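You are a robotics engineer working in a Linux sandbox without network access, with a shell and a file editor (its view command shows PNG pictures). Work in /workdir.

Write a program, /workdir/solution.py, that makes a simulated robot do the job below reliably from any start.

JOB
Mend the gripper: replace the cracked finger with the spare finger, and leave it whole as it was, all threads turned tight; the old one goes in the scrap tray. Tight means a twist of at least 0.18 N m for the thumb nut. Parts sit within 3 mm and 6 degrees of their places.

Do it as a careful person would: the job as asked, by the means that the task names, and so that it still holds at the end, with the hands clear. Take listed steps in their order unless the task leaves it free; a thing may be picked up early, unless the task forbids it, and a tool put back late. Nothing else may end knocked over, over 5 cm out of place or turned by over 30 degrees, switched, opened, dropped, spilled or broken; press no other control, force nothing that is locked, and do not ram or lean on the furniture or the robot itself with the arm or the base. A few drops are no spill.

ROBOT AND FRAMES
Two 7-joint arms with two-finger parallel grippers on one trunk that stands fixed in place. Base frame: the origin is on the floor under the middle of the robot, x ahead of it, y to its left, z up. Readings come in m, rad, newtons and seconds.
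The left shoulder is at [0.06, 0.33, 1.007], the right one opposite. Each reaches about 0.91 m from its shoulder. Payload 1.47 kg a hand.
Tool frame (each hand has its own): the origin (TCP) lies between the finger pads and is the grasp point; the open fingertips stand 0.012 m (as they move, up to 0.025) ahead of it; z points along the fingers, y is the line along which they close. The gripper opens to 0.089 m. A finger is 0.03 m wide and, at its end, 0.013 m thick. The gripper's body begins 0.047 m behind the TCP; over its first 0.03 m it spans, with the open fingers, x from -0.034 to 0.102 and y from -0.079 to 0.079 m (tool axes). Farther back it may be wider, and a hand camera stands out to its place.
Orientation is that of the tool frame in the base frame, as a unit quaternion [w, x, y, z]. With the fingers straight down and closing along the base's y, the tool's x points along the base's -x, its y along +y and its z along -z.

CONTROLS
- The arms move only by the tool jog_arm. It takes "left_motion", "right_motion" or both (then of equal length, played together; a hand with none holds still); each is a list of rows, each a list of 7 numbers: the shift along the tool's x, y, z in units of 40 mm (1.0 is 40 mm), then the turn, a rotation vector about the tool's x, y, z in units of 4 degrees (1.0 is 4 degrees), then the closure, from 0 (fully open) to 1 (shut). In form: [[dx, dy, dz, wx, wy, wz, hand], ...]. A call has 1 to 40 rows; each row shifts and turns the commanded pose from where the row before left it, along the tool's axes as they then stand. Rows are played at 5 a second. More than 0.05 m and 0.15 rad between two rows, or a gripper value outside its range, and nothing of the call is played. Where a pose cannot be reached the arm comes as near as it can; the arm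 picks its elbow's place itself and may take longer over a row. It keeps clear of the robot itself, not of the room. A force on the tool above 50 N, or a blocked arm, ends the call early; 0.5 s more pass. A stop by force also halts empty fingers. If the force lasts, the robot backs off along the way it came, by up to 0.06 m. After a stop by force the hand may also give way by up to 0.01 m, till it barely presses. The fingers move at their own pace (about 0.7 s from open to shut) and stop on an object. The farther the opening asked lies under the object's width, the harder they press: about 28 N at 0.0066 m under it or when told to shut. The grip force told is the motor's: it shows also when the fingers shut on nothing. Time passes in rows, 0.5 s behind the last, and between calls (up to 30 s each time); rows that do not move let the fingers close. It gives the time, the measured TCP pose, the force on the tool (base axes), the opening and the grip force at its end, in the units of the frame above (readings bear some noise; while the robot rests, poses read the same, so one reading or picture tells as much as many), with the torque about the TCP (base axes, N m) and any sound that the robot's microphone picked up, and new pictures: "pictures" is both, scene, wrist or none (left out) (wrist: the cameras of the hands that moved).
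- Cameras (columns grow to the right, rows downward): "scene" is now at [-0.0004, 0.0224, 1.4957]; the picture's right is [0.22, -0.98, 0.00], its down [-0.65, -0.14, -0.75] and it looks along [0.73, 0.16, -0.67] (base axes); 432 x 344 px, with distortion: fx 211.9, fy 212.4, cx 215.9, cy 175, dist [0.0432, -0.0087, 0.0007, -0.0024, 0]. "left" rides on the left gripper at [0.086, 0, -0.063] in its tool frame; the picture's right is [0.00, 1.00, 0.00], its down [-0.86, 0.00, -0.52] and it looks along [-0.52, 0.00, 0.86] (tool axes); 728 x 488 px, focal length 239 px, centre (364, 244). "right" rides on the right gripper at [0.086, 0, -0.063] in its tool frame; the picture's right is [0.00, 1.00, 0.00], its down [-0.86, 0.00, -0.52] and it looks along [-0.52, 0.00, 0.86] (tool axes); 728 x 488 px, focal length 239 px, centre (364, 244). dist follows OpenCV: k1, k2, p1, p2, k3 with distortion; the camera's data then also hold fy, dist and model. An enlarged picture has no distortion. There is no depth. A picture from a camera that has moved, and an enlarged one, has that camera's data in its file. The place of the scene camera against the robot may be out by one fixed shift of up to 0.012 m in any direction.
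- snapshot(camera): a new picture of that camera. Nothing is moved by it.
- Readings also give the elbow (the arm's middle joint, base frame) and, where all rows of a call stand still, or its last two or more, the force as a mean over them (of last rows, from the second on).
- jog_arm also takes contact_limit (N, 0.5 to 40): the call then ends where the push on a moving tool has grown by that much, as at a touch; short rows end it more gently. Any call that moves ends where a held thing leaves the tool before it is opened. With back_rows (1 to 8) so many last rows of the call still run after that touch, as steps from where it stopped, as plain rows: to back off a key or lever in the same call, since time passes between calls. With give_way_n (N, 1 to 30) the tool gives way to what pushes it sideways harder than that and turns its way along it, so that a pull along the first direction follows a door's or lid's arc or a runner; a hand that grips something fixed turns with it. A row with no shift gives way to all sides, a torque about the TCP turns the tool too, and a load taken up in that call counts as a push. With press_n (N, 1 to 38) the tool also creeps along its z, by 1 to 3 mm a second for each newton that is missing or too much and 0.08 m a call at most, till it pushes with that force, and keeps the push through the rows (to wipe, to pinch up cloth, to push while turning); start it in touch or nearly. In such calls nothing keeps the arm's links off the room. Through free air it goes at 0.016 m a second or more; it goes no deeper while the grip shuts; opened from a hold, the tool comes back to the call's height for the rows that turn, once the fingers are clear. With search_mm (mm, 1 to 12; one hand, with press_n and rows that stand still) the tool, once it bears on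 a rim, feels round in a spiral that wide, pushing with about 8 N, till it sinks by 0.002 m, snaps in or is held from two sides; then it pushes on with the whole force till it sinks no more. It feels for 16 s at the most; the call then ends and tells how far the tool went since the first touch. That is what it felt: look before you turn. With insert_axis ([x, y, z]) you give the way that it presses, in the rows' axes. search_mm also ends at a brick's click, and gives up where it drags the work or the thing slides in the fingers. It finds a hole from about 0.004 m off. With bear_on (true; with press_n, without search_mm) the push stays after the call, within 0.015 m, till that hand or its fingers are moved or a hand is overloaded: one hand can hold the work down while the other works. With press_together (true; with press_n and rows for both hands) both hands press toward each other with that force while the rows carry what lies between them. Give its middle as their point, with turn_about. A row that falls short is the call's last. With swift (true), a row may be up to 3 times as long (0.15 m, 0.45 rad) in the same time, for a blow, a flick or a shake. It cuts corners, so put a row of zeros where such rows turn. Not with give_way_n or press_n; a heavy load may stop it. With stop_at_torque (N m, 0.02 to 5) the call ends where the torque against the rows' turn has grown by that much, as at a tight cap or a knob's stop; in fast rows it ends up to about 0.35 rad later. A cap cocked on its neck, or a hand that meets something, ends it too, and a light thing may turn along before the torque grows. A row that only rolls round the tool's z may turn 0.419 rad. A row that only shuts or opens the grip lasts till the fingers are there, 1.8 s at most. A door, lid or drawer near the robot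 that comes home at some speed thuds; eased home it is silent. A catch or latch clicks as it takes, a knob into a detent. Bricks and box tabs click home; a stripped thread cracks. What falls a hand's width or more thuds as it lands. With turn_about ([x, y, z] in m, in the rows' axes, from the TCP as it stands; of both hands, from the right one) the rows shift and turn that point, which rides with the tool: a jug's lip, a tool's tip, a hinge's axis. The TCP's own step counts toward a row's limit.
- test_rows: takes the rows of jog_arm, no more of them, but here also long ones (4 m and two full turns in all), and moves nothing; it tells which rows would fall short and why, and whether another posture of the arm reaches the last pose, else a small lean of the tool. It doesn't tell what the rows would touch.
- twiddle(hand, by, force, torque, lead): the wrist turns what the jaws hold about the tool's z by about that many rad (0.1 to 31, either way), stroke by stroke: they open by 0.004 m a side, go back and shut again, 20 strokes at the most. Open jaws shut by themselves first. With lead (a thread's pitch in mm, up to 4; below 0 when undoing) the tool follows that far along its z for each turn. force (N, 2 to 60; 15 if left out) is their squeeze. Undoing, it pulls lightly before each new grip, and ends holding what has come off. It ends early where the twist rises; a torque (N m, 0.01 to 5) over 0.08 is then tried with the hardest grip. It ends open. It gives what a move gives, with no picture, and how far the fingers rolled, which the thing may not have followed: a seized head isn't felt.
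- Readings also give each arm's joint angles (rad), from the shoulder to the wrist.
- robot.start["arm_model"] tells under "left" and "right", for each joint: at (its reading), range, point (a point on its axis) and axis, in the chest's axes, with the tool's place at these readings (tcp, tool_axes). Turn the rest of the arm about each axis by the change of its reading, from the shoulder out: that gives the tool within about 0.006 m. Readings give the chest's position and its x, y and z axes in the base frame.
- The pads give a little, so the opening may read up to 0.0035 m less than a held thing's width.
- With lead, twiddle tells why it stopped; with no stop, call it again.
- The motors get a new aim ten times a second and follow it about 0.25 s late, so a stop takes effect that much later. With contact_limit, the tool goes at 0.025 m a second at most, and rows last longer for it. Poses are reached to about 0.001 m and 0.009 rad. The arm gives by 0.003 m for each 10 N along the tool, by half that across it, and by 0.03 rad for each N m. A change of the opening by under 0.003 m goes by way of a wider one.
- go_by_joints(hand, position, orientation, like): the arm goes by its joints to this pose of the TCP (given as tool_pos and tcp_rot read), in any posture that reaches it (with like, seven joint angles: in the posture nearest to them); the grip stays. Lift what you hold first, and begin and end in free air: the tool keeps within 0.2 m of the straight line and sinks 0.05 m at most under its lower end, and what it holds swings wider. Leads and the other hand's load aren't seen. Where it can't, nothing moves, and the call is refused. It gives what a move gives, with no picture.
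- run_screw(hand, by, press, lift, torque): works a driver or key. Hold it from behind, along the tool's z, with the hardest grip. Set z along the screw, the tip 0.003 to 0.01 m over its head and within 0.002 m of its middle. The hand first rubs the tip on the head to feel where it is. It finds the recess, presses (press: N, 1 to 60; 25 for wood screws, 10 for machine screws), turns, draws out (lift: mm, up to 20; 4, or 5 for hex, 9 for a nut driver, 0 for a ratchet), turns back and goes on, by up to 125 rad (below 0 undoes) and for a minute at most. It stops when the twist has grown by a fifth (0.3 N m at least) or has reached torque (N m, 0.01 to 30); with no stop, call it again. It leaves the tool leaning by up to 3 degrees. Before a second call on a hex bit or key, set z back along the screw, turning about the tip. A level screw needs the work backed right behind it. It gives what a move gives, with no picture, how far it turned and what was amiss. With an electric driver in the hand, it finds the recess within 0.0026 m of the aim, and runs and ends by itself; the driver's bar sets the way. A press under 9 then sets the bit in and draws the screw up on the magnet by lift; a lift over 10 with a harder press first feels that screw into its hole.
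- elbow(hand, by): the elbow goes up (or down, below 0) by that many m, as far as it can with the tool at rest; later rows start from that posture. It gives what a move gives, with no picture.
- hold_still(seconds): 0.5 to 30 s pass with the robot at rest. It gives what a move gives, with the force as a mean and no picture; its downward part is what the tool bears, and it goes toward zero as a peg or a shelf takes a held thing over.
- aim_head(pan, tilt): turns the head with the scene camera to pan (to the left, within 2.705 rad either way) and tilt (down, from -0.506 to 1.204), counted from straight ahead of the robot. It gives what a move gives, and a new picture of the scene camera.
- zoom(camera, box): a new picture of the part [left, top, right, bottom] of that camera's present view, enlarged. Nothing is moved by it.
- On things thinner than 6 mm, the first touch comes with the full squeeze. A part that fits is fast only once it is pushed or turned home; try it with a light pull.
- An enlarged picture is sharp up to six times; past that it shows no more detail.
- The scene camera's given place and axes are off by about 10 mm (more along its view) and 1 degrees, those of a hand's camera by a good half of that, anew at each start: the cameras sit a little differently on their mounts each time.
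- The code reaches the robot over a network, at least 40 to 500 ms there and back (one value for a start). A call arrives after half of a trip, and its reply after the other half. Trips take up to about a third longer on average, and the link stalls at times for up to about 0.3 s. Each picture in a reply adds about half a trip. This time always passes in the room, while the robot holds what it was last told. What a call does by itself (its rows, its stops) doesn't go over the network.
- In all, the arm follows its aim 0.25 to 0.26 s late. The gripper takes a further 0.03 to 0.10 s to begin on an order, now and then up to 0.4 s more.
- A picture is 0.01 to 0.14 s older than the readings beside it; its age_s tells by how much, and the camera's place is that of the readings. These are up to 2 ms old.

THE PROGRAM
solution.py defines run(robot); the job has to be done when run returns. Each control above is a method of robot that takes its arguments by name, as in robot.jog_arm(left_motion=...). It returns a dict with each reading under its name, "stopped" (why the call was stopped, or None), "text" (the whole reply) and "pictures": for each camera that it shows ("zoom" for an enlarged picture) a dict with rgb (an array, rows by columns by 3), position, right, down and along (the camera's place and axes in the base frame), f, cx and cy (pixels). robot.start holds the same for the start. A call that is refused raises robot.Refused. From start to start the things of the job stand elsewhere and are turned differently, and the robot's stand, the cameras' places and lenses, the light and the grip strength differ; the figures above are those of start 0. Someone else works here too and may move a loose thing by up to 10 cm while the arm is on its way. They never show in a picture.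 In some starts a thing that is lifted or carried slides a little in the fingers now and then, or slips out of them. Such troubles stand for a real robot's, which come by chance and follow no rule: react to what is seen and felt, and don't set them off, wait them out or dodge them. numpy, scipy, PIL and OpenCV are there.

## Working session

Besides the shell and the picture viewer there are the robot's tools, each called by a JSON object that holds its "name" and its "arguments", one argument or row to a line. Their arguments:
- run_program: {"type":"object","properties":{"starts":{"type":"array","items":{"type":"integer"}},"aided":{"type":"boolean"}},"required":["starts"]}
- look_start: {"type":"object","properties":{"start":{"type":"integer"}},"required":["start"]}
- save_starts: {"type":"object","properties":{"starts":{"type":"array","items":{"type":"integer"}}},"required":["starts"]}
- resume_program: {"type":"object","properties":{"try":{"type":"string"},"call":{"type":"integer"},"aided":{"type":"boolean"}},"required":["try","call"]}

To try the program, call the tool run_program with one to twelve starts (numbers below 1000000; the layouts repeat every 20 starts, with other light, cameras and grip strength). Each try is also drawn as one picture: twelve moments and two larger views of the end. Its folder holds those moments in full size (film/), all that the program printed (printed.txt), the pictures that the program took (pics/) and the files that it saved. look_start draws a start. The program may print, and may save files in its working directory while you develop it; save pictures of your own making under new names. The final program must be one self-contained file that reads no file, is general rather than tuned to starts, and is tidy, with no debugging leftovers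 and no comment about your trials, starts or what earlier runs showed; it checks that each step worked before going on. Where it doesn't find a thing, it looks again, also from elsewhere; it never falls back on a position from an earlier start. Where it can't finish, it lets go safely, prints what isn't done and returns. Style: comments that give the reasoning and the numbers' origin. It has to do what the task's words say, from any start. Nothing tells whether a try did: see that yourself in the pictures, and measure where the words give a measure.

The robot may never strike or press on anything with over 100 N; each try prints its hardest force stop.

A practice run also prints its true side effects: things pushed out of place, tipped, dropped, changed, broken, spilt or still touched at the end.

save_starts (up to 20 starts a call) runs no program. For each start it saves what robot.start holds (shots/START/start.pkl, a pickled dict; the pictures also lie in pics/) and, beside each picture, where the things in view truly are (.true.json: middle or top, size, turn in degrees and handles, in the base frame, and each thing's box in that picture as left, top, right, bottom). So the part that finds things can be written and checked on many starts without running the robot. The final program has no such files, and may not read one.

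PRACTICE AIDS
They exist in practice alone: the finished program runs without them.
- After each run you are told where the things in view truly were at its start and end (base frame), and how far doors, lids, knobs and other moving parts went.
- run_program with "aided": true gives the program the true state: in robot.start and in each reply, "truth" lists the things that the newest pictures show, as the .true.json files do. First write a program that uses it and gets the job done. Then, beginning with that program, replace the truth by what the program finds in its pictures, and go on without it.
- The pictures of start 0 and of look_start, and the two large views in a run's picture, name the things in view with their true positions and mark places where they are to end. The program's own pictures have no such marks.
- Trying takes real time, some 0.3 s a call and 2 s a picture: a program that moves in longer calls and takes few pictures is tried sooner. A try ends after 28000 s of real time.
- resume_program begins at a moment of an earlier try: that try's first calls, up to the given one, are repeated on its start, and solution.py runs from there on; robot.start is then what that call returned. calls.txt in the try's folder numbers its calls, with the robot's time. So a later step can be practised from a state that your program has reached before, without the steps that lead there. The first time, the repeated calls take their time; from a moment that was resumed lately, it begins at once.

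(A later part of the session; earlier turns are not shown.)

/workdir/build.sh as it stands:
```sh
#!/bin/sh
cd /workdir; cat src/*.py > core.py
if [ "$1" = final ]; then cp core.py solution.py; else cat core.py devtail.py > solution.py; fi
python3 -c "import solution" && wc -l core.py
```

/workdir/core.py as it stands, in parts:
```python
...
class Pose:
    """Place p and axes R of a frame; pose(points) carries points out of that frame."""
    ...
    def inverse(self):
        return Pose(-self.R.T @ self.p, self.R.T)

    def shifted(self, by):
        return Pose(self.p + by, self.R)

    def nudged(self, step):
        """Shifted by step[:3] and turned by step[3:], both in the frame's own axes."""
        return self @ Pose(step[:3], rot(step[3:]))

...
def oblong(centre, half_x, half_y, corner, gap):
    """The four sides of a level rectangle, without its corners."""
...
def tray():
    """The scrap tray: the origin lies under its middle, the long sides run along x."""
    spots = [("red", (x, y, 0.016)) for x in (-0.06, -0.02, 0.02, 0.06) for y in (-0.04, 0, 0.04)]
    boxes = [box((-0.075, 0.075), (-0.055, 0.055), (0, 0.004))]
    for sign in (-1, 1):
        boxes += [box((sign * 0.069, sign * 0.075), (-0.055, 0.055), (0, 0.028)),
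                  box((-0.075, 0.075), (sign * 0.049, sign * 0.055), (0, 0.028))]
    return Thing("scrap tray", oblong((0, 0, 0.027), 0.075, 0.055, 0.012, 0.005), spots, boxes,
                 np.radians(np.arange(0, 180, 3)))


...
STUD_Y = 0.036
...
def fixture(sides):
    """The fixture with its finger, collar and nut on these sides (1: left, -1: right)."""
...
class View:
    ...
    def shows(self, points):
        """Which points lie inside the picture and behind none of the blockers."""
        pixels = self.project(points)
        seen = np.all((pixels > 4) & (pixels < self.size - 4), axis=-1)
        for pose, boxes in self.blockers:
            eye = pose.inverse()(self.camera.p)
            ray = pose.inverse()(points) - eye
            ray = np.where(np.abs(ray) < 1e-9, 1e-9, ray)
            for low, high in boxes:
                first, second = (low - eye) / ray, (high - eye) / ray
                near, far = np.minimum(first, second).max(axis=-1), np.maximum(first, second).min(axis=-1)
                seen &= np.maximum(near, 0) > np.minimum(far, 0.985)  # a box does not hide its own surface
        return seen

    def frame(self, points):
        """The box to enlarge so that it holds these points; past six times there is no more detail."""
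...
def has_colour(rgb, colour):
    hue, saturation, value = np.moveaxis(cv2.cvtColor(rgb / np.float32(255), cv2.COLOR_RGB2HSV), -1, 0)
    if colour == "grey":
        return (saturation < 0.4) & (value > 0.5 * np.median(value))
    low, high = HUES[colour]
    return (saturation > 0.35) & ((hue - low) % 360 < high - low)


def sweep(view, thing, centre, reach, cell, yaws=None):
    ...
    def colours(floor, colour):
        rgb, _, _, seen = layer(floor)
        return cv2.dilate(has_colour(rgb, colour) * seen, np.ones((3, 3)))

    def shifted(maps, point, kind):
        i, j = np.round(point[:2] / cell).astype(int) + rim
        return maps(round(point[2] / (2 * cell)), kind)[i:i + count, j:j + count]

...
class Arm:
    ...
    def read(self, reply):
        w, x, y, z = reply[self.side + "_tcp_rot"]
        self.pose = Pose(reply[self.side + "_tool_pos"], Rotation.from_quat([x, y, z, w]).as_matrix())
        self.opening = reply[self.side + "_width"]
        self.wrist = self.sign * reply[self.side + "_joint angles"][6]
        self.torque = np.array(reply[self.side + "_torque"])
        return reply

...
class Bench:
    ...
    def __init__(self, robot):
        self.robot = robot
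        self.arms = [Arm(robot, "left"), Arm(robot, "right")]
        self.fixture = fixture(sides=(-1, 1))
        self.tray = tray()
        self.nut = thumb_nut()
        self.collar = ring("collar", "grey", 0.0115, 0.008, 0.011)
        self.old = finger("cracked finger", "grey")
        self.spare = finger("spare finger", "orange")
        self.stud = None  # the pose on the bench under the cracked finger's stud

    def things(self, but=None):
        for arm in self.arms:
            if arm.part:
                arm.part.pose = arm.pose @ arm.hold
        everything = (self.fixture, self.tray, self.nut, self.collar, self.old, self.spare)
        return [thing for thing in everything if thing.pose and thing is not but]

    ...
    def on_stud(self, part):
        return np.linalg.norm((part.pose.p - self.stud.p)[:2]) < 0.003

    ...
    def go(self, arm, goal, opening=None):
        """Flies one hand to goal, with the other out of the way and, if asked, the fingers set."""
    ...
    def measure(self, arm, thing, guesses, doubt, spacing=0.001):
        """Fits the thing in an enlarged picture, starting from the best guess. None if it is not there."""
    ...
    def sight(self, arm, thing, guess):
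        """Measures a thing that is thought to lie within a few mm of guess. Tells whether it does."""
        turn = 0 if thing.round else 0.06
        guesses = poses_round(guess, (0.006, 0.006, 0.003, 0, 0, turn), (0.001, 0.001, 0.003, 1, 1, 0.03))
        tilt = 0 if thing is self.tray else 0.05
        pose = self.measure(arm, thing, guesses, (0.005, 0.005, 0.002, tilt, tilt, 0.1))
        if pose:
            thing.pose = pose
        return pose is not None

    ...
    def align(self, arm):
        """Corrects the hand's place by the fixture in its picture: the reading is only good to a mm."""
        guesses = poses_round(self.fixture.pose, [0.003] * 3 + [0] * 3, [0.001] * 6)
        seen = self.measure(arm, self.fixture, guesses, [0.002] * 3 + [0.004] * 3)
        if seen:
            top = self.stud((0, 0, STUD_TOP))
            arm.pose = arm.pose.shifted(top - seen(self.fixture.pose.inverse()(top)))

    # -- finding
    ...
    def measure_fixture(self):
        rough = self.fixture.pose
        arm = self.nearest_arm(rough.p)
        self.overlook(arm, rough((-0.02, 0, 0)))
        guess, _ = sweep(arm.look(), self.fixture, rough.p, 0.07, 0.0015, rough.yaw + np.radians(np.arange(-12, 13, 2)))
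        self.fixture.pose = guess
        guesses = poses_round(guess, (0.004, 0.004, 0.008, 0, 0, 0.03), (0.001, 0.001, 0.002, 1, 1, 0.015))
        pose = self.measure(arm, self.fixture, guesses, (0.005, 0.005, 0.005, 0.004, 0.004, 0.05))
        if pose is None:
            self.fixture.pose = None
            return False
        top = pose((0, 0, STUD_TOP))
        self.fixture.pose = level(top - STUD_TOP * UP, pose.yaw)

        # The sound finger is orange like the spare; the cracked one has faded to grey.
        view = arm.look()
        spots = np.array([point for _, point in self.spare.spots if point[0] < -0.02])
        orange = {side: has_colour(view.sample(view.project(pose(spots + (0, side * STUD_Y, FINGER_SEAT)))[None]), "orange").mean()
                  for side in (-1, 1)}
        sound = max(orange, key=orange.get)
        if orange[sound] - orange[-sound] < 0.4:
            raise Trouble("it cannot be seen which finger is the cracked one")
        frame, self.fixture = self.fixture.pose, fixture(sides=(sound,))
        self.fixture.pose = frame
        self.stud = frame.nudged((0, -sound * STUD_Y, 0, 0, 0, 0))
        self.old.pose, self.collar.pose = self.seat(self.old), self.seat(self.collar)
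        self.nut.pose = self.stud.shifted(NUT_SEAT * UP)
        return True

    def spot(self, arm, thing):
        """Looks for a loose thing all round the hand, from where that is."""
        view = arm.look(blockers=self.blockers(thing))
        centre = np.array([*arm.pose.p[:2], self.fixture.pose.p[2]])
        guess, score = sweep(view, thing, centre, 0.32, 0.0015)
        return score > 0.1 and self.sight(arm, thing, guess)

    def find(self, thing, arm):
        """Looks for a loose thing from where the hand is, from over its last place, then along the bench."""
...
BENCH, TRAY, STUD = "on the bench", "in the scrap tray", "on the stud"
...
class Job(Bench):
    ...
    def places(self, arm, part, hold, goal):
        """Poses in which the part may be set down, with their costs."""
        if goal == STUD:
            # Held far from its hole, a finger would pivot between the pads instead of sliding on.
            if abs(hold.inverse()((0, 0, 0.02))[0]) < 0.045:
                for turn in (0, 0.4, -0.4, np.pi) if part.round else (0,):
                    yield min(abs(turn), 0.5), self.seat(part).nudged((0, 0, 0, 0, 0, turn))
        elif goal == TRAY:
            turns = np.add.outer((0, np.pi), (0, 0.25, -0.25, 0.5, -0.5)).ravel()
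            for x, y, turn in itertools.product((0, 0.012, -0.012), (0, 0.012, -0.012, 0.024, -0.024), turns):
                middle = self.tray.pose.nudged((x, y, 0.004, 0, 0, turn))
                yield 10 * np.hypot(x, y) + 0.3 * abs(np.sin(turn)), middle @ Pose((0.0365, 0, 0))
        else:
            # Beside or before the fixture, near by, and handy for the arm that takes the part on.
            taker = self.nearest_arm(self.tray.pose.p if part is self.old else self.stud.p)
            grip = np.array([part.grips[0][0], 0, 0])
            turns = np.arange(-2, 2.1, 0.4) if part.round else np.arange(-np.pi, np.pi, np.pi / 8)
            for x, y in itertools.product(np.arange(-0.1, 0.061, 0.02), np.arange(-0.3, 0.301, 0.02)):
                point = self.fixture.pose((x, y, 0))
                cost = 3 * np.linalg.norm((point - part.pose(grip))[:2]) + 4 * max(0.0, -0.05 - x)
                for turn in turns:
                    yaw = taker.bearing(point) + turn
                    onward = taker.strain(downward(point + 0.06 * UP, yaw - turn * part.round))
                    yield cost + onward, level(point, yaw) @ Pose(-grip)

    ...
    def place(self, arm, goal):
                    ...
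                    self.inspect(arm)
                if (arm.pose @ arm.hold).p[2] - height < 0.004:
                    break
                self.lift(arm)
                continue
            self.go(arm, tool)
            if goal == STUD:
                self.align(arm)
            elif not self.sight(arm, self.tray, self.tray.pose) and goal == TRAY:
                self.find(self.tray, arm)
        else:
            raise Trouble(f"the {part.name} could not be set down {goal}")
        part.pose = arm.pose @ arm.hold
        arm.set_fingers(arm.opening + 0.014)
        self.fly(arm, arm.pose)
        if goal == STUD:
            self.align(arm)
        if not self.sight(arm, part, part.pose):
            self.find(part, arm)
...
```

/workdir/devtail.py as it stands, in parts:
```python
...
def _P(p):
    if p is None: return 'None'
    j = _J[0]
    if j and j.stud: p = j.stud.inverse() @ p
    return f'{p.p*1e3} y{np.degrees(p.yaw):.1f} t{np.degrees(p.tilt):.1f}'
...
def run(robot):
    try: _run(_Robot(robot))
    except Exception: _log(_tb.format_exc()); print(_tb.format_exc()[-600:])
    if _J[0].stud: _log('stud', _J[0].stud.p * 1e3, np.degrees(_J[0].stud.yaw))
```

View /workdir/v/m.png

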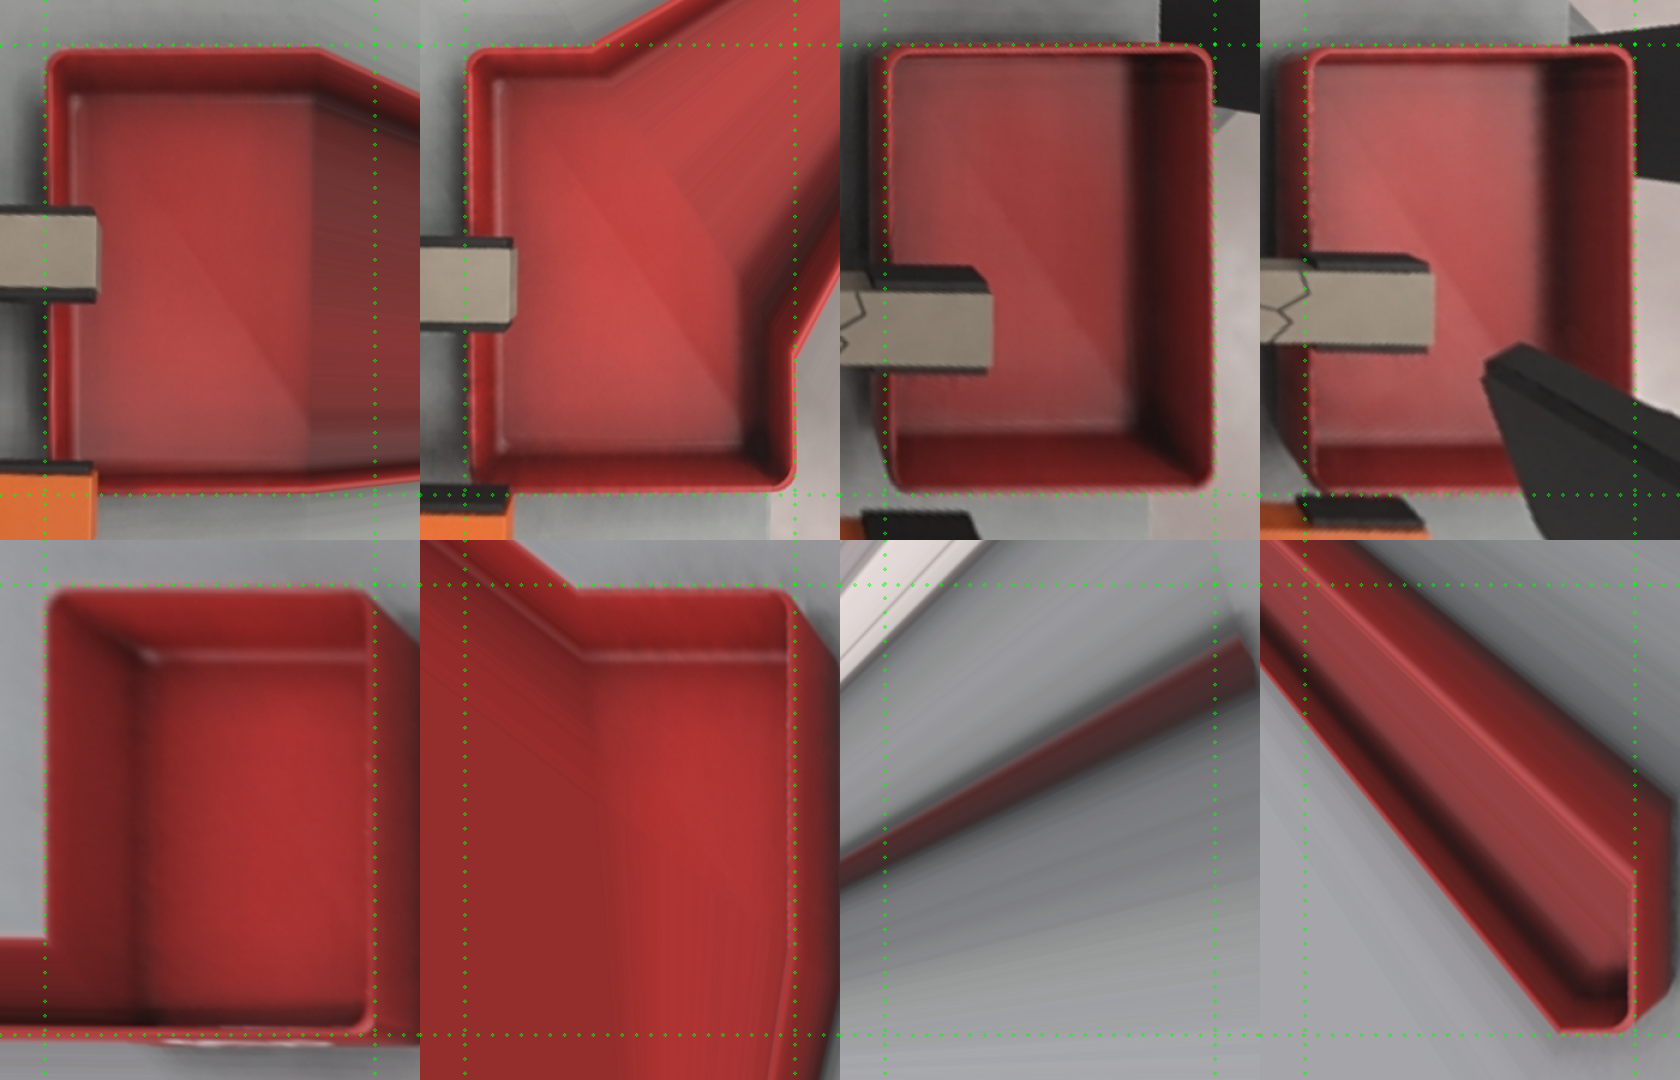

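```bash
cd /workdir && cat > ed.py <<'E'
import glob
def sub(old,new,count=1):
    hits=[f for f in glob.glob('/workdir/src/*.py')+['/workdir/devtail.py'] if old in open(f).read()]
    assert len(hits)==1,(hits,old)
    s=open(hits[0]).read(); assert s.count(old)==count,(s.count(old),old)
    open(hits[0],'w').write(s.replace(old,new))
E
python3 - <<'E'
from ed import sub
sub("oblong((0, 0, 0.027), 0.075, 0.055, 0.012, 0.005)","oblong((0, 0, 0.0275), 0.074, 0.054, 0.012, 0.005)")
sub('''                seen &= np.maximum(near, 0) > np.minimum(far, 0.985)  # a box does not hide its own surface''','''                seen &= np.maximum(near, 0) > np.minimum(far, end)''')
sub('''            for low, high in boxes:''','''            end = 1 - 0.008 / np.linalg.norm(ray, axis=-1)  # a box does not hide what lies on its surface
            for low, high in boxes:''')
sub("return cv2.dilate(has_colour(rgb, colour) * seen, np.ones((3, 3)))","return cv2.dilate(np.maximum(has_colour(rgb, colour), 1 - seen), np.ones((3, 3)))")
sub('''        self.stud = None  # the pose on the bench under the cracked finger's stud

''','''        self.side = None  # of the cracked finger: 1 is the fixture's left, -1 its right
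        self.sightings = 1  # of the fixture, so far

    @property
    def stud(self):
        """The pose on the bench under the cracked finger's stud."""
        return self.fixture.pose @ Pose((0, self.side * STUD_Y, 0))

''')
sub('''        self.stud = frame.nudged((0, -sound * STUD_Y, 0, 0, 0, 0))
''','''        self.side = -sound
''')
sub('''            arm.pose = arm.pose.shifted(top - seen(self.fixture.pose.inverse()(top)))
''','''            error = seen(self.fixture.pose.inverse()(top)) - top
            self.sightings += 1  # the fixture's place is the mean of all sightings
            self.fixture.pose = self.fixture.pose.shifted(error / self.sightings)
            arm.pose = arm.pose.shifted(error / self.sightings - error)
''')
sub('''        tilt = 0 if thing is self.tray else 0.05
        pose = self.measure(arm, thing, guesses, (0.005, 0.005, 0.002, tilt, tilt, 0.1))''','''        pose = self.measure(arm, thing, guesses, (0.005, 0.005, 0.002, 0.05, 0.05, 0.1))''')
sub('''        return score > 0.1 and self.sight(arm, thing, guess)
''','''        if thing is not self.tray:
            return score > 0.1 and self.sight(arm, thing, guess)
        if score > 0.25:  # for the tray the sweep's 2 or 3 mm will do
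            thing.pose = guess
        return score > 0.25

    def review(self, arm):
        """Looks again at the loose things near the hand: one may have been moved to where it is to go."""
        for thing in self.things(but=self.fixture):
            if thing is not arm.part and not self.on_stud(thing) and np.linalg.norm(thing.pose.p - arm.pose.p) < 0.2:
                self.spot(arm, thing)
''')
sub('''            elif not self.sight(arm, self.tray, self.tray.pose) and goal == TRAY:
                self.find(self.tray, arm)
''','''            elif goal == TRAY:
                self.find(self.tray, arm)
            else:
                self.review(arm)
''')
sub("if j and j.stud: p","if j and j.side: p")
sub("if _J[0].stud:","if _J[0].side:")
E
./build.sh
```

```text
1218 core.py
```

{"name": "run_program", "arguments": {
  "starts": [1,3,5,16]
}}

```text
start 1: the program ran to its end; ended at 284 s after 72 calls; force stops 0; side effects: none; picture: runs/012_start1/film.png
truly, at the start (base frame, m): orange finger middle [0.621, 0.136, 0.794], turned -90.0 degrees; clamp collar middle [0.657, 0.136, 0.804], turned -90.0 degrees; spare finger middle [0.68, -0.135, 0.746], turned 57.0 degrees; clamp collar middle [0.657, 0.064, 0.804], turned -90.0 degrees; thumb nut middle [0.657, 0.136, 0.817], turned -90.0 degrees; thumb nut middle [0.657, 0.064, 0.817], turned -90.0 degrees; cracked finger middle [0.621, 0.064, 0.794], turned -90.0 degrees; scrap tray top [0.66, 0.34, 0.744], turned 90.0 degrees; scrap tray middle [0.66, 0.34, 0.754], turned -90.0 degrees
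truly, at the end (base frame, m): orange finger middle [0.621, 0.136, 0.794], turned -90.0 degrees; spare finger middle [0.68, -0.135, 0.746], turned 57.0 degrees; clamp collar middle [0.598, 0.0, 0.744], turned -166.0 degrees; thumb nut middle [0.657, 0.136, 0.817], turned -90.0 degrees; thumb nut middle [0.638, -0.06, 0.749], turned 152.0 degrees; cracked finger middle [0.669, 0.339, 0.75], turned -91.0 degrees; scrap tray top [0.66, 0.337, 0.744], turned 89.0 degrees; scrap tray middle [0.66, 0.337, 0.754], turned -91.0 degrees
Stopped, as the spare finger lies where no hand can grip it. Not done: fit the spare finger; put the collar on; put the thumb nut on; turn the thumb nut tight.

start 3: the program ran to its end; ended at 774 s after 260 calls; force stops 0; side effects: none; picture: runs/012_start3/film.png
truly, at the start (base frame, m): orange finger middle [0.67, 0.036, 0.794], turned -90.0 degrees; clamp collar middle [0.707, 0.036, 0.804], turned -90.0 degrees; spare finger middle [0.672, -0.227, 0.746], turned -73.0 degrees; clamp collar middle [0.707, -0.036, 0.804], turned -90.0 degrees; thumb nut middle [0.707, 0.036, 0.817], turned -90.0 degrees; thumb nut middle [0.707, -0.036, 0.817], turned -90.0 degrees; cracked finger middle [0.671, -0.036, 0.794], turned -90.0 degrees; scrap tray top [0.649, 0.121, 0.744], turned -19.0 degrees; scrap tray middle [0.649, 0.121, 0.754], turned 161.0 degrees
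truly, at the end (base frame, m): orange finger middle [0.67, 0.036, 0.794], turned -90.0 degrees; clamp collar middle [0.707, 0.036, 0.804], turned -90.0 degrees; spare finger middle [0.671, -0.036, 0.794], turned -90.0 degrees; clamp collar middle [0.707, -0.036, 0.804], turned -69.0 degrees; thumb nut middle [0.707, 0.036, 0.817], turned -90.0 degrees; thumb nut middle [0.707, -0.036, 0.817], turned -20.0 degrees; cracked finger middle [0.653, 0.132, 0.75], turned -21.0 degrees; scrap tray top [0.649, 0.121, 0.744], turned -19.0 degrees
Stopped, as the thumb nut could not be turned tight. Not done: turn the thumb nut tight.

start 5: the program ran to its end; ended at 775 s after 244 calls; force stops 0; side effects: none; picture: runs/012_start5/film.png
truly, at the start (base frame, m): orange finger middle [0.413, 0.464, 0.794], turned -45.0 degrees; clamp collar middle [0.439, 0.49, 0.804], turned -45.0 degrees; spare finger middle [0.643, 0.377, 0.746], turned -144.0 degrees; clamp collar middle [0.49, 0.439, 0.804], turned -45.0 degrees; thumb nut middle [0.439, 0.49, 0.817], turned -45.0 degrees; thumb nut middle [0.49, 0.439, 0.817], turned -45.0 degrees; cracked finger middle [0.464, 0.413, 0.794], turned -45.0 degrees; scrap tray top [0.379, 0.396, 0.744], turned -134.0 degrees; scrap tray middle [0.379, 0.396, 0.754], turned 46.0 degrees; leaflet middle [0.667, 0.721, 0.873], turned -53.0 degrees
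truly, at the end (base frame, m): orange finger middle [0.413, 0.464, 0.794], turned -45.0 degrees; clamp collar middle [0.439, 0.49, 0.804], turned -45.0 degrees; spare finger middle [0.464, 0.414, 0.794], turned -45.0 degrees; clamp collar middle [0.489, 0.44, 0.804], turned -36.0 degrees; thumb nut middle [0.439, 0.49, 0.817], turned -45.0 degrees; thumb nut middle [0.49, 0.439, 0.817], turned -88.0 degrees; cracked finger middle [0.39, 0.388, 0.75], turned -135.0 degrees; scrap tray top [0.379, 0.396, 0.744], turned -134.0 degrees; scrap tray middle [0.379, 0.396, 0.754], turned 46.0 degrees
Stopped, as the thumb nut could not be turned tight. Not done: turn the thumb nut tight.

start 16: the program ran to its end; ended at 360 s after 101 calls; force stops 0; side effects: none; picture: runs/012_start16/film.png
truly, at the start (base frame, m): orange finger middle [0.464, -0.413, 0.794], turned -135.0 degrees; clamp collar middle [0.49, -0.439, 0.804], turned -135.0 degrees; spare finger middle [0.425, -0.362, 0.746], turned 147.0 degrees; clamp collar middle [0.439, -0.49, 0.804], turned -135.0 degrees; thumb nut middle [0.49, -0.439, 0.817], turned -135.0 degrees; thumb nut middle [0.439, -0.49, 0.817], turned -135.0 degrees; cracked finger middle [0.413, -0.464, 0.794], turned -135.0 degrees; scrap tray top [0.636, -0.297, 0.744], turned 45.0 degrees; leaflet middle [0.689, -0.651, 0.873], turned -128.0 degrees
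truly, at the end (base frame, m): orange finger middle [0.464, -0.413, 0.794], turned -135.0 degrees; spare finger middle [0.425, -0.362, 0.746], turned 147.0 degrees; clamp collar middle [0.323, -0.493, 0.744], turned -120.0 degrees; thumb nut middle [0.49, -0.439, 0.817], turned -135.0 degrees; thumb nut middle [0.353, -0.578, 0.749], turned -42.0 degrees; cracked finger middle [0.638, -0.297, 0.75], turned -135.0 degrees; scrap tray top [0.636, -0.297, 0.744], turned 45.0 degrees; scrap tray middle [0.636, -0.297, 0.754], turned -135.0 degrees
Stopped, as the spare finger lies where no hand can grip it. Not done: fit the spare finger; put the collar on; put the thumb nut on; turn the thumb nut tight.
```

```bash
cd /workdir; sed -n '/bring spare/,$p' runs/012_start5/log.txt | grep -v "measure.*gripper" | cut -c1-220 | head -130
```

```text
[ 91  337.2] > bring spare finger on the stud
[ 91  337.2] > pick spare finger on the stud
[ 91  337.2] = plan_grasp spare finger on the stud left [  62.6 -161.3   25.7] y-98.8 t2.0 open 0.036
[ 92  341.4]   jog l le=16 [  65.5 -159.3   59.8] y-98.9 t1.8 F [ 0.1 -0.4 -0.5] Tz -0.02 w 33.9 0.1 j3 -0.0 j7 -1.0 
[ 93  341.4] = measure left spare finger   0.84 [  58.7 -188.3    1. ] y-99.1 t0.6
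[ 93  341.4] = plan_grasp spare finger on the stud left [  63.3 -159.4   27.7] y-99.1 t0.6 open 0.036
[ 94  346.2]   jog l le=19 co=6 [  62.6 -160.8   27.2] y-99.2 t1.0 F [ 0.2 -0.9  0.3] Tz 0.0 w 33.9 0.1 j3 0.0 j7 -1.0 
[ 95  347.4]   jog l le=2 [  62.7 -160.9   27.3] y-99.2 t0.9 F [ 0.4 -0.8 -0.9] Tz 0.03 w 19.9 28.2 j3 0.0 j7 -1.0 
[ 96  349.4]   jog l le=7 co=6 [  61.6 -160.7   39. ] y-99.2 t1.0 F [ 0.5  1.  -0.7] Tz -0.02 w 19.9 27.9 j3 0.0 j7 -1.0 
[ 96  349.4] > place left on the stud
[ 97  349.4] = measure left spare finger   0.77 [  57.1 -188.9   12.3] y-99.4 t0.7
[ 97  349.4] = inspect left True [28.1  0.1 27.2] pitch 0.4
[ 98  353.7]   jog l le=17 [-27.   -0.2 111.6] y-0.0 t0.6 F [ 0.8  0.6 -1. ] Tz -0.02 w 19.9 28.1 j3 -0.3 j7 0.6 
[100  353.7] = measure left spare finger   0.74 [-0.1 -0.4 84.2] y-0.2 t0.4
[100  353.7] = inspect left True [27.7  0.1 26.9] pitch 0.2
[101  358.8]   jog l le=20 co=6 [-28.4  -0.1  74.6] y0.4 t0.3 F [-1.7 -1.9  3.8] Tz 0.0 w 19.9 28.1 j3 -0.3 j7 0.5 
[103  358.8] = measure left spare finger   0.72 [ 0.3  0.1 48.2] y0.2 t0.3
[103  358.8] = inspect left True [27.7  0.1 27.6] pitch 0.6
[104  360.9]   jog l le=2 [-28.4  -0.1  74.7] y0.4 t0.3 F [ 0.3 -0.5 -0.6] Tz 0.0 w 34.0 0.1 j3 -0.3 j7 0.5 
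[105  361.9]   jog l le=2 [-25.7   0.7  92.5] y0.4 t0.2 F [ 0.6 -0.1  0.9] Tz -0.01 w 34.0 0.1 j3 -0.3 j7 0.6 
[107  361.9] = measure left spare finger   0.71 [ 2.8  0.5 47.2] y0.6 t1.1
[107  361.9] > bring collar on the stud
[107  361.9] > pick collar on the stud
[107  361.9] = plan_grasp collar on the stud left [  3.5 194.6  30.1] y-4.7 t1.7 open 0.039
[108  363.6]   jog l le=2 [-26.2   1.1 109.3] y0.4 t0.5 F [-0.5  0.2  0.1] Tz 0.02 w 34.0 0.2 j3 -0.3 j7 0.6 
[109  364.8]   jog l le=2 [-26.1   1.1 109.2] y0.4 t0.5 F [-0.4  0.6 -0.7] Tz -0.02 w 38.9 0.0 j3 -0.3 j7 0.6 
[110  368.2]   jog l le=14 [  3.1 193.2  60.6] y-4.9 t2.0 F [-0.5 -0.6  0.7] Tz -0.02 w 38.9 0.0 j3 -0.5 j7 -0.1 
[111  368.2] = measure left collar   1.00 [  2.  193.5   2.6] y-4.5 t0.7
[111  368.2] = plan_grasp collar on the stud left [  1.7 193.6  29.6] y-4.8 t0.7 open 0.039
[112  372.5]   jog l le=17 co=6 [  2.  194.5  30.5] y-4.3 t0.9 F [-0.5 -0.2  0.2] Tz 0.02 w 38.9 0.0 j3 -0.5 j7 -0.1 
[113  373.7]   jog l le=2 [  1.9 194.6  30.6] y-4.3 t0.9 F [-0.7  0.5 -0.4] Tz -0.02 w 22.7 28.0 j3 -0.5 j7 -0.1 
[114  375.7]   jog l le=7 co=6 [  0.8 193.7  42. ] y-4.2 t0.9 F [-1.  -1.  -0.3] Tz -0.04 w 22.7 27.8 j3 -0.5 j7 -0.1 
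[114  375.7] > place left on the stud
[115  375.7] = measure left collar   1.00 [  1.  193.6  12.4] y-4.2 t0.4
[115  375.7] = inspect left True [-0.3 -0.  29.7] pitch 0.5
[116  379.2]   jog l le=13 [ -1.3  -1.7 111.1] y-0.4 t0.5 F [ 0.5  0.5 -0.7] Tz 0.04 w 22.7 27.7 j3 -0.3 j7 0.5 
[118  379.2] = measure left collar   1.00 [-0.7 -0.9 83. ] y-0.4 t0.1
[118  379.2] = inspect left True [-0.3 -0.  29.6] pitch 0.6
[119  383.3]   jog l le=14 co=6 [-0.2  0.7 90.3] y0.0 t0.5 F [1.2 0.2 0.7] Tz -0.02 w 22.7 28.2 j3 -0.3 j7 0.5 stopped in row 14 (left hand): TOUCH
[122  384.4] = measure left collar   1.00 [ 0.3  0.7 60.6] y0.0 t0.0
[122  384.4] = inspect left True [-0.5 -0.  29.9] pitch 0.5
[123  386.1]   jog l le=2 [-0.2  0.7 90.3] y0.0 t0.5 F [ 0.5  0.7 -1.2] Tz 0.06 w 36.4 0.0 j3 -0.3 j7 0.5 
[124  387.1]   jog l le=2 [  0.    0.6 102.9] y0.0 t0.5 F [-0.7 -0.1 -0.4] Tz 0.01 w 36.4 0.1 j3 -0.3 j7 0.5 
[126  387.1] = measure left collar   0.99 [ 0.6  0.7 61.1] y0.0 t0.4
[126  387.1] > bring thumb nut on the stud
[126  387.1] > pick thumb nut on the stud
[126  387.1] = plan_grasp thumb nut on the stud left [ -21.  -122.4   27.4] y1.9 t0.2 open 0.042
[127  388.5]   jog l le=2 [  0.    0.6 102.7] y0.0 t0.5 F [ 0.2  0.2 -0.7] Tz 0.01 w 36.4 0.0 j3 -0.3 j7 0.5 
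[128  389.7]   jog l le=2 [  0.    0.6 102.7] y0.0 t0.5 F [ 0.3 -0.8  0.7] Tz 0.02 w 41.5 0.1 j3 -0.3 j7 0.5 
[129  392.9]   jog l le=9 [ -18.6 -120.2   59.8] y1.9 t0.3 F [-0.1 -0.2  0.4] Tz -0.01 w 41.5 0.0 j3 -0.2 j7 0.7 
[130  392.9] = measure left thumb nut   1.00 [ -19.9 -123.6    0.8] y-44.0 t0.3
[130  392.9] = plan_grasp thumb nut on the stud left [ -20.1 -123.5   27.8] y1.9 t0.3 open 0.042
[131  397.3]   jog l le=18 co=6 [ -21.3 -125.2   26.2] y1.9 t0.2 F [ 0.2 -0.3  0. ] Tz 0.01 w 41.5 0.0 j3 -0.2 j7 0.7 
[132  399.5]   jog l le=2 [ -21.2 -125.3   26.4] y1.9 t0.3 F [-0.5 -0.6  0.8] Tz 0.02 w 25.9 27.8 j3 -0.2 j7 0.7 
[133  401.5]   jog l le=7 co=6 [ -21.5 -125.8   39.6] y1.9 t0.3 F [-0.1  0.5 -0.3] Tz 0.01 w 25.9 27.8 j3 -0.2 j7 0.7 
[133  401.5] > place left on the stud
[134  401.5] = measure left thumb nut   0.93 [ -21.3 -125.9   12.1] y1.9 t0.5
[134  401.5] = inspect left True [ 0.2 -0.  27.6] pitch -0.2
[135  404.3]   jog l le=10 [  0.9  -0.3 112.4] y0.2 t0.3 F [ 0.   0.4 -0.2] Tz 0.0 w 25.9 28.8 j3 -0.3 j7 0.5 
[137  404.3] = measure left thumb nut   0.95 [ 0.1  0.3 84.5] y0.2 t0.3
[137  404.3] = inspect left True [ 0.2 -0.  27.5] pitch -0.2
[138  407.3]   jog l le=8 co=6 [ -0.5  -0.  100.7] y0.1 t0.3 F [-0.1  0.  -0.4] Tz 0.06 w 24.8 28.2 j3 -0.3 j7 0.5 stopped in row 8 (left hand): TOUCH
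[141  408.4] = measure left thumb nut   0.93 [-0.3 -0.  73.9] y0.1 t0.2
[141  408.4] = inspect left True [ 0.6 -0.  27.6] pitch -0.4
[142  410.0]   jog l le=2 [ -0.5  -0.  100.8] y0.1 t0.3 F [-0.3 -0.7  0. ] Tz 0.03 w 38.5 0.0 j3 -0.3 j7 0.5 
[143  411.0]   jog l le=2 [ -0.6   0.1 126.9] y0.1 t0.3 F [-0.7 -0.6  0.1] Tz 0.01 w 38.5 0.1 j3 -0.3 j7 0.5 
[145  411.0] = measure left thumb nut   1.00 [ 0.1 -0.1 74.1] y0.1 t0.4
[145  411.0] > tighten
[146  412.4]   jog l le=2 [ -0.9   0.2 126.8] y0.1 t0.3 F [0.5 0.3 0. ] Tz -0.02 w 38.5 0.1 j3 -0.3 j7 0.5 
[147  413.4]   jog l le=2 [ -0.8   0.1 126.8] y0.1 t0.3 F [-0.5 -0.9 -0.3] Tz 0.01 w 42.6 0.1 j3 -0.3 j7 0.5 
[148  414.4]   jog l le=2 [  0.8  -0.3 123.7] y-0.1 t0.3 F [-0.4  0.1  0.6] Tz 0.0 w 42.6 0.0 j3 -0.3 j7 0.5 
[150  414.4] = measure left thumb nut   1.00 [-0.  -0.  74.1] y-0.0 t0.4
[150  414.4] = nut_rise 6.11
[151  418.2]   jog l le=14 co=6 [-1.3  0.7 99.2] y-0.0 t0.3 F [ 0.  -0.1  0.1] Tz -0.02 w 42.6 0.1 j3 -0.3 j7 0.5 
[152  467.6]   twi l by=15 le=1 to=0.28 [ 0.2 -0.  96.4] y-139.7 t0.4 F [-0.8  0.3  0.1] Tz -0.05 w 37.9 0.1 j3 -0.0 j7 -1.9  fingers rolled: 14.992 strokes: 6
[153  468.9]   jog l le=3 [ -0.4   1.7 125.4] y-139.7 t0.4 F [0.  0.3 0.7] Tz -0.02 w 38.5 0.1 j3 -0.0 j7 -1.9 
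[154  469.9]   jog l le=2 [ -0.5   1.5 125.3] y-139.7 t0.4 F [-0.1 -0.8  0.2] Tz -0.02 w 42.6 0.1 j3 -0.0 j7 -1.9 
[155  474.9]   jog l le=22 [  0.1  -2.5 124.7] y-0.1 t0.4 F [ 0.3 -0.7  0.2] Tz 0.0 w 42.6 0.0 j3 -0.1 j7 0.5 
[157  474.9] = measure left thumb nut   1.00 [-0.  -0.  71.7] y-0.0 t0.3
[157  474.9] = nut_rise 3.74
[158  479.1]   jog l le=16 co=6 [ 0.6  0.7 96. ] y-0.1 t0.1 F [-0.4  0.   0.4] Tz 0.02 w 42.6 0.0 j3 -0.1 j7 0.5 
[159  529.7]   twi l by=15 le=1 to=0.28 [-0.1  0.7 94.8] y-139.9 t0.7 F [ 0.7 -0.6  0.4] Tz 0.01 w 38.8 0.0 j3 0.0 j7 -1.9  fingers rolled: 14.992 strokes: 6
[160  530.9]   jog l le=3 [ -0.6  -0.3 122. ] y-139.9 t0.8 F [ 0.2  0.3 -0.6] Tz -0.01 w 38.8 0.1 j3 0.0 j7 -1.9 
[161  531.9]   jog l le=2 [ -0.8  -0.2 121.9] y-139.9 t0.8 F [ 0.  -0.3 -0.1] Tz 0.0 w 41.6 0.1 j3 0.0 j7 -1.9 
[162  536.9]   jog l le=22 [ -0.6   1.2 122. ] y0.2 t0.3 F [-0.8  0.2 -1.3] Tz -0.02 w 41.6 0.0 j3 -0.1 j7 0.5 
[164  536.9] = measure left thumb nut   1.00 [-0.   0.  69.4] y0.0 t0.3
[164  536.9] = nut_rise 1.37
[165  541.0]   jog l le=15 co=6 [ 0.5  0.  94. ] y0.1 t0.4 F [-0.5 -0.2  0.4] Tz 0.01 w 41.6 0.0 j3 -0.1 j7 0.5 
[166  576.1]   twi l by=14.6 le=1 to=0.28 [-0.6  0.2 93.9] y-52.4 t0.3 F [0.4 0.7 0. ] Tz 0.0 w 37.9 0.0 j3 -0.1 j7 -0.4 the twist at the wrist rose to the torque asked for fingers rolled: 7.854 strokes: 5
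[167  577.3]   jog l le=3 [  0.3   0.2 120. ] y-52.4 t0.3 F [-0.2  0.  -0.7] Tz 0.02 w 37.9 0.1 j3 -0.1 j7 -0.4 
[168  578.3]   jog l le=2 [  0.3   0.2 119.9] y-52.4 t0.3 F [-0.7  0.2  0.7] Tz 0.01 w 42.3 0.1 j3 -0.1 j7 -0.4 
[169  580.7]   jog l le=9 [  0.5   0.4 121.4] y-0.2 t0.4 F [-0.6 -0.5  0.4] Tz 0.02 w 42.1 0.1 j3 -0.1 j7 0.5 
[171  580.7] = measure left thumb nut   1.00 [-0.   0.  68.1] y0.0 t0.3
[171  580.7] = nut_rise 0.13
[172  584.9]   jog l le=16 co=6 [ 1.2 -0.8 90.6] y0.1 t0.4 F [ 0.2 -0.7 -0.7] Tz -0.02 w 42.1 0.0 j3 -0.1 j7 0.5 
[173  586.1]   jog l le=2 [ 1.1 -0.3 90.5] y0.1 t0.4 F [-0.9  1.3 -0.1] Tz -0.03 w 25.7 27.1 j3 -0.1 j7 0.5 
[174  587.1]   jog l le=10 st=0.28 [ 1.  -0.3 90.5] y-0.8 t0.3 F [-0.9  1.1  0.1] Tz -0.13 w 25.7 28.1 j3 -0.1 j7 0.5 stopped in row 3 (left hand): the torque grew by the amount asked
[175  588.3]   jog l le=2 [ 1.  -0.3 90.5] y-0.6 t0.3 F [ 0.1 -0.4  0.4] Tz -0.05 w 42.0 0.0 j3 -0.1 j7 0.5 
[175  588.3] = bears_twist False
[176  589.5]   jog l le=3 co=6 [-0.8  0.9 93.6] y0.2 t0.2 F [ 0.5  0.5 -0.3] Tz 0.0 w 42.0 0.0 j3 -0.1 j7 0.5 
[177  602.2]   twi l by=6.82 le=1 to=0.28 [-0.5  1.  93.5] y-23.9 t0.2 F [ 0.  -0.7  0.2] Tz 0.0 w 38.3 0.0 j3 -0.1 j7 0.1 the twist at the wrist rose to the torque asked for fingers rolled: 0.384 strokes: 2
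[178  603.4]   jog l le=3 [ -0.9   1.3 120.9] y-23.9 t0.2 F [ 0.3 -0.2 -0.9] Tz -0.02 w 38.3 0.1 j3 -0.1 j7 0.1 
[179  604.4]   jog l le=2 [ -0.9   1.3 120.8] y-23.9 t0.2 F [0.4 0.3 0. ] Tz -0.01 w 42.6 0.0 j3 -0.1 j7 0.1 
[180  606.0]   jog l le=5 [ -0.6  -2.2 117.8] y0.1 t0.0 F [ 0.  -0.4 -1.1] Tz 0.0 w 42.6 0.1 j3 -0.1 j7 0.5 
[182  606.0] = measure left thumb nut   1.00 [-0. -0. 68.] y-0.0 t0.4
[182  606.0] = nut_rise 0.03
[183  609.8]   jog l le=14 co=6 [ 0.9  1.8 91. ] y-0.0 t0.1 F [-0.4  0.5  0.2] Tz 0.0 w 42.6 0.1 j3 -0.1 j7 0.5 
[184  611.2]   jog l le=2 [ 0.9  1.2 91.4] y-0.0 t0.0 F [ 0.5 -0.9 -0.3] Tz 0.03 w 25.6 27.9 j3 -0.1 j7 0.5 
[185  612.3]   jog l le=10 st=0.28 [ 1.   0.7 93. ] y-1.6 t0.0 F [-0.4 -0.1 -0.4] Tz -0.09 w 25.6 27.5 j3 -0.1 j7 0.5 stopped in row 3 (left hand): the torque grew by the amount asked
[186  613.5]   jog l le=2 [ 1.   0.7 93. ] y-1.1 t0.1 F [ 0.6 -0.5  0.3] Tz 0.03 w 41.7 0.1 j3 -0.1 j7 0.5 
[186  613.5] = bears_twist False
[187  614.5]   jog l le=2 co=6 [ 0.4 -1.3 92. ] y-0.1 t0.1 F [ 0.5 -0.2  0. ] Tz 0.03 w 41.7 0.1 j3 -0.1 j7 0.5 
[188  625.9]   twi l by=6.16 le=1 to=0.28 [-1.9  0.1 91.4] y-2.0 t0.0 F [ 0.5 -0.1  0. ] Tz 0.03 w 38.3 0.0 j3 -0.1 j7 0.5 the twist at the wrist rose to the torque asked for fingers rolled: 0.017 strokes: 2
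[189  627.1]   jog l le=3 [ -0.2  -0.9 120.9] y-2.0 t0.0 F [ 0.3 -0.7  0.2] Tz -0.02 w 38.3 0.0 j3 -0.1 j7 0.5 
[190  628.1]   jog l le=2 [ -0.4  -1.1 120.8] y-2.0 t0.0 F [-0.2  0.7 -0.2] Tz 0.0 w 41.9 0.0 j3 -0.1 j7 0.5 
[191  629.1]   jog l le=2 [ -1.4   2.1 117.7] y0.2 t0.1 F [-0.1 -0.1 -0.6] Tz 0.0 w 41.9 0.0 j3 -0.1 j7 0.5 
[193  629.1] = measure left thumb nut   1.00 [-0.  -0.  68.1] y-0.0 t0.4
[193  629.1] = nut_rise 0.05
[194  632.9]   jog l le=14 co=6 [ 0.4  1.4 93. ] y0.2 t0.1 F [-0.4 -0.5 -0.8] Tz 0.01 w 41.9 0.0 j3 -0.1 j7 0.5 
[195  634.1]   jog l le=2 [ 1.1  0.4 92.6] y-0.2 t0.3 F [ 1.9 -2.6  0.5] Tz 0.07 w 25.5 27.7 j3 -0.1 j7 0.5 
[196  637.5]   jog l le=10 st=0.28 [ 1.3  0.2 92.4] y-17.1 t0.2 F [ 2.2 -0.7 -0.5] Tz 0.13 w 25.5 28.3 j3 -0.1 j7 0.2 
[197  638.7]   jog l le=2 [ 1.7  0.6 92.6] y-17.1 t0.2 F [-0.5  0.2  0.1] Tz -0.04 w 41.9 0.1 j3 -0.1 j7 0.2 
[197  638.7] = bears_twist False
[198  640.1]   jog l le=4 co=6 [-1.4 -0.5 93.3] y-0.1 t0.2 F [-0.4 -0.1  0.9] Tz 0.03 w 41.9 0.1 j3 -0.1 j7 0.5 
[199  652.8]   twi l by=6.33 le=1 to=0.28 [-1.6 -0.6 93.3] y-25.0 t0.3 F [-0.6  0.  -0.4] Tz 0.0 w 38.4 0.1 j3 -0.1 j7 0.1 the twist at the wrist rose to the torque asked for fingers rolled: 0.384 strokes: 2
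[200  654.0]   jog l le=3 [ -1.4   0.2 118.8] y-25.1 t0.2 F [-0.5 -0.2  0.2] Tz -0.02 w 38.4 0.0 j3 -0.1 j7 0.1 
[201  655.0]   jog l le=2 [ -1.4   0.2 118.7] y-25.1 t0.2 F [ 0.6  0.1 -1.9] Tz -0.01 w 42.3 0.0 j3 -0.1 j7 0.1 
[202  656.6]   jog l le=5 [  0.3   1.1 118.4] y-0.1 t0.2 F [-0.3 -0.5 -0.1] Tz -0.01 w 42.3 0.0 j3 -0.1 j7 0.5 
[204  656.6] = measure left thumb nut   1.00 [-0.   0.  68.1] y0.0 t0.2
[204  656.6] = nut_rise 0.05
```

```bash
cd /workdir && grep -E "sweep|spare" runs/012_start1/log.txt | cut -c1-200; tail -22 runs/012_start1/log.txt | cut -c1-200;  grep -E "spare" runs/012_start16/log.txt | cut -c1-200
```

```text
[  2    0.0] = sweep gripper 0.20 [650.8 113.2 740. ] y-1.3 t0.0 1.2s
[  3    0.0] = sweep gripper 0.35 [648.8 113.2 740. ] y-1.3 t0.0 0.1s
[  6   16.6] = sweep gripper 0.38 [657.8 102.7 740. ] y0.7 t0.0 0.2s
[  9   16.6] = sweep scrap tray 0.52 [  4.2 274.5   0. ] y-0.3 t0.0 1.1s
[  9   16.6] > find spare finger left
[ 10   16.6] = sweep spare finger 0.23 [ 84. 316.   0.] y87.7 t0.0 1.0s
[ 11   16.6] = measure left spare finger   0.60 [ 79.9 312.2  -3.8] y89.7 t1.7
[ 48  240.6] = sweep thumb nut 0.38 [ -20.  -122.9    0. ] y-0.3 t0.0 0.3s
[ 63  266.8] = sweep scrap tray 0.48 [  8.1 276.    0. ] y-0.3 t0.0 1.1s
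[ 66  269.7] = sweep scrap tray 0.47 [ 14.3 277.7   0. ] y-0.3 t0.0 0.9s
[ 71  278.2] > bring spare finger on the stud
[ 71  278.2] > pick spare finger on the stud
[ 60  262.4]   jog l le=17 co=6 [-30.1  -0.2 107.5] y0.2 t1.9 F [-0.6 -0.1 -0.1] Tz -0.03 w 20.0 27.9 j3 0.0 j7 0.5 
[ 60  262.4] > place left in the scrap tray
[ 61  262.4] = measure left cracked finger   0.79 [ 0.6 -0.1 82.1] y0.2 t2.2
[ 61  262.4] = inspect left True [29.8 -0.  26.4] pitch -0.2
[ 62  266.8]   jog l le=18 [  9.6 277.5  62.5] y13.6 t0.4 F [-0.4 -0.6 -0.7] Tz 0.02 w 20.0 28.2 j3 -0.1 j7 0.2 
[ 62  266.8] > find scrap tray left
[ 63  266.8] = sweep scrap tray 0.48 [  8.1 276.    0. ] y-0.3 t0.0 1.1s
[ 64  266.8] = measure left cracked finger   0.74 [ 38.6 284.5  36. ] y13.6 t0.2
[ 64  266.8] = inspect left True [30.  -0.  26.3] pitch -0.3
[ 65  269.7]   jog l le=4 [ 15.8 276.2  62.8] y0.2 t0.5 F [-0.5 -0.9  0.1] Tz 0.0 w 20.0 28.0 j3 -0.0 j7 -0.0 
[ 65  269.7] > find scrap tray left
[ 66  269.7] = sweep scrap tray 0.47 [ 14.3 277.7   0. ] y-0.3 t0.0 0.9s
[ 67  269.7] = measure left cracked finger   0.72 [ 45.8 276.3  36.2] y0.2 t0.2
[ 67  269.7] = inspect left True [30.2 -0.  26.3] pitch -0.2
[ 68  275.8]   jog l le=21 co=6 [ 20.2 276.   31.6] y-0.5 t0.2 F [0.5 0.6 3.1] Tz -0.01 w 20.0 27.9 j3 -0.0 j7 -0.0 
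[ 69  277.0]   jog l le=2 [ 19.6 276.2  29. ] y-0.5 t0.2 F [-0.4 -0.9  0.5] Tz 0.0 w 33.8 0.2 j3 -0.0 j7 -0.0 
[ 70  278.2]   jog l le=3 [ 20.9 276.1  59.9] y-0.5 t0.2 F [-1.  -0.4 -0.1] Tz 0.01 w 33.8 0.0 j3 -0.0 j7 -0.0 
[ 71  278.2] = measure left cracked finger   0.84 [ 50.2 273.6   3.4] y-1.7 t0.1
[ 71  278.2] > bring spare finger on the stud
[ 71  278.2] > pick spare finger on the stud
[ 72  283.5]   jog l le=21 [-275.5  329.7  308.3] y11.1 t0.1 F [ 0.9  0.4 -0.4] Tz 0.0 w 33.8 0.0 j3 -0.1 j7 0.1 
[ 72  283.5] stud [657.1  64.5 739.5] 0.3062067027339128
[  9   16.9] > find spare finger right
[ 10   16.9] = sweep spare finger 0.20 [-93.3  46.1   0. ] y-79.0 t0.0 0.9s
[ 11   16.9] = measure right spare finger   0.88 [-93.6  44.8   0.5] y-78.1 t0.5
[ 68  291.7] = sweep spare finger 0.13 [-423.3 -101.7    0. ] y-175.0 t0.0 0.9s
[ 69  291.7] = measure right spare finger   0.86 [-420.1 -101.1    2.9] y-174.2 t0.3
[ 89  327.1] > bring spare finger on the stud
[ 89  327.1] > pick spare finger on the stud
[ 89  327.1] = plan_grasp spare finger on the stud left [-391.2  -98.1   29.6] y5.8 t0.3 open 0.036
[ 94  342.2] = measure left spare finger   0.38 None
[ 94  342.2] > find spare finger left
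[ 95  342.2] = sweep spare finger 0.11 [-546.4   42.5    0. ] y5.0 t0.0 1.4s
[ 96  342.2] = measure left spare finger   0.00 None
[ 99  355.2] = sweep spare finger 0.23 [-94.3  45.5   0. ] y-75.0 t0.0 1.1s
[100  355.2] = measure right spare finger   0.84 [-90.7  45.4  -5.1] y-77.7 t1.7
```

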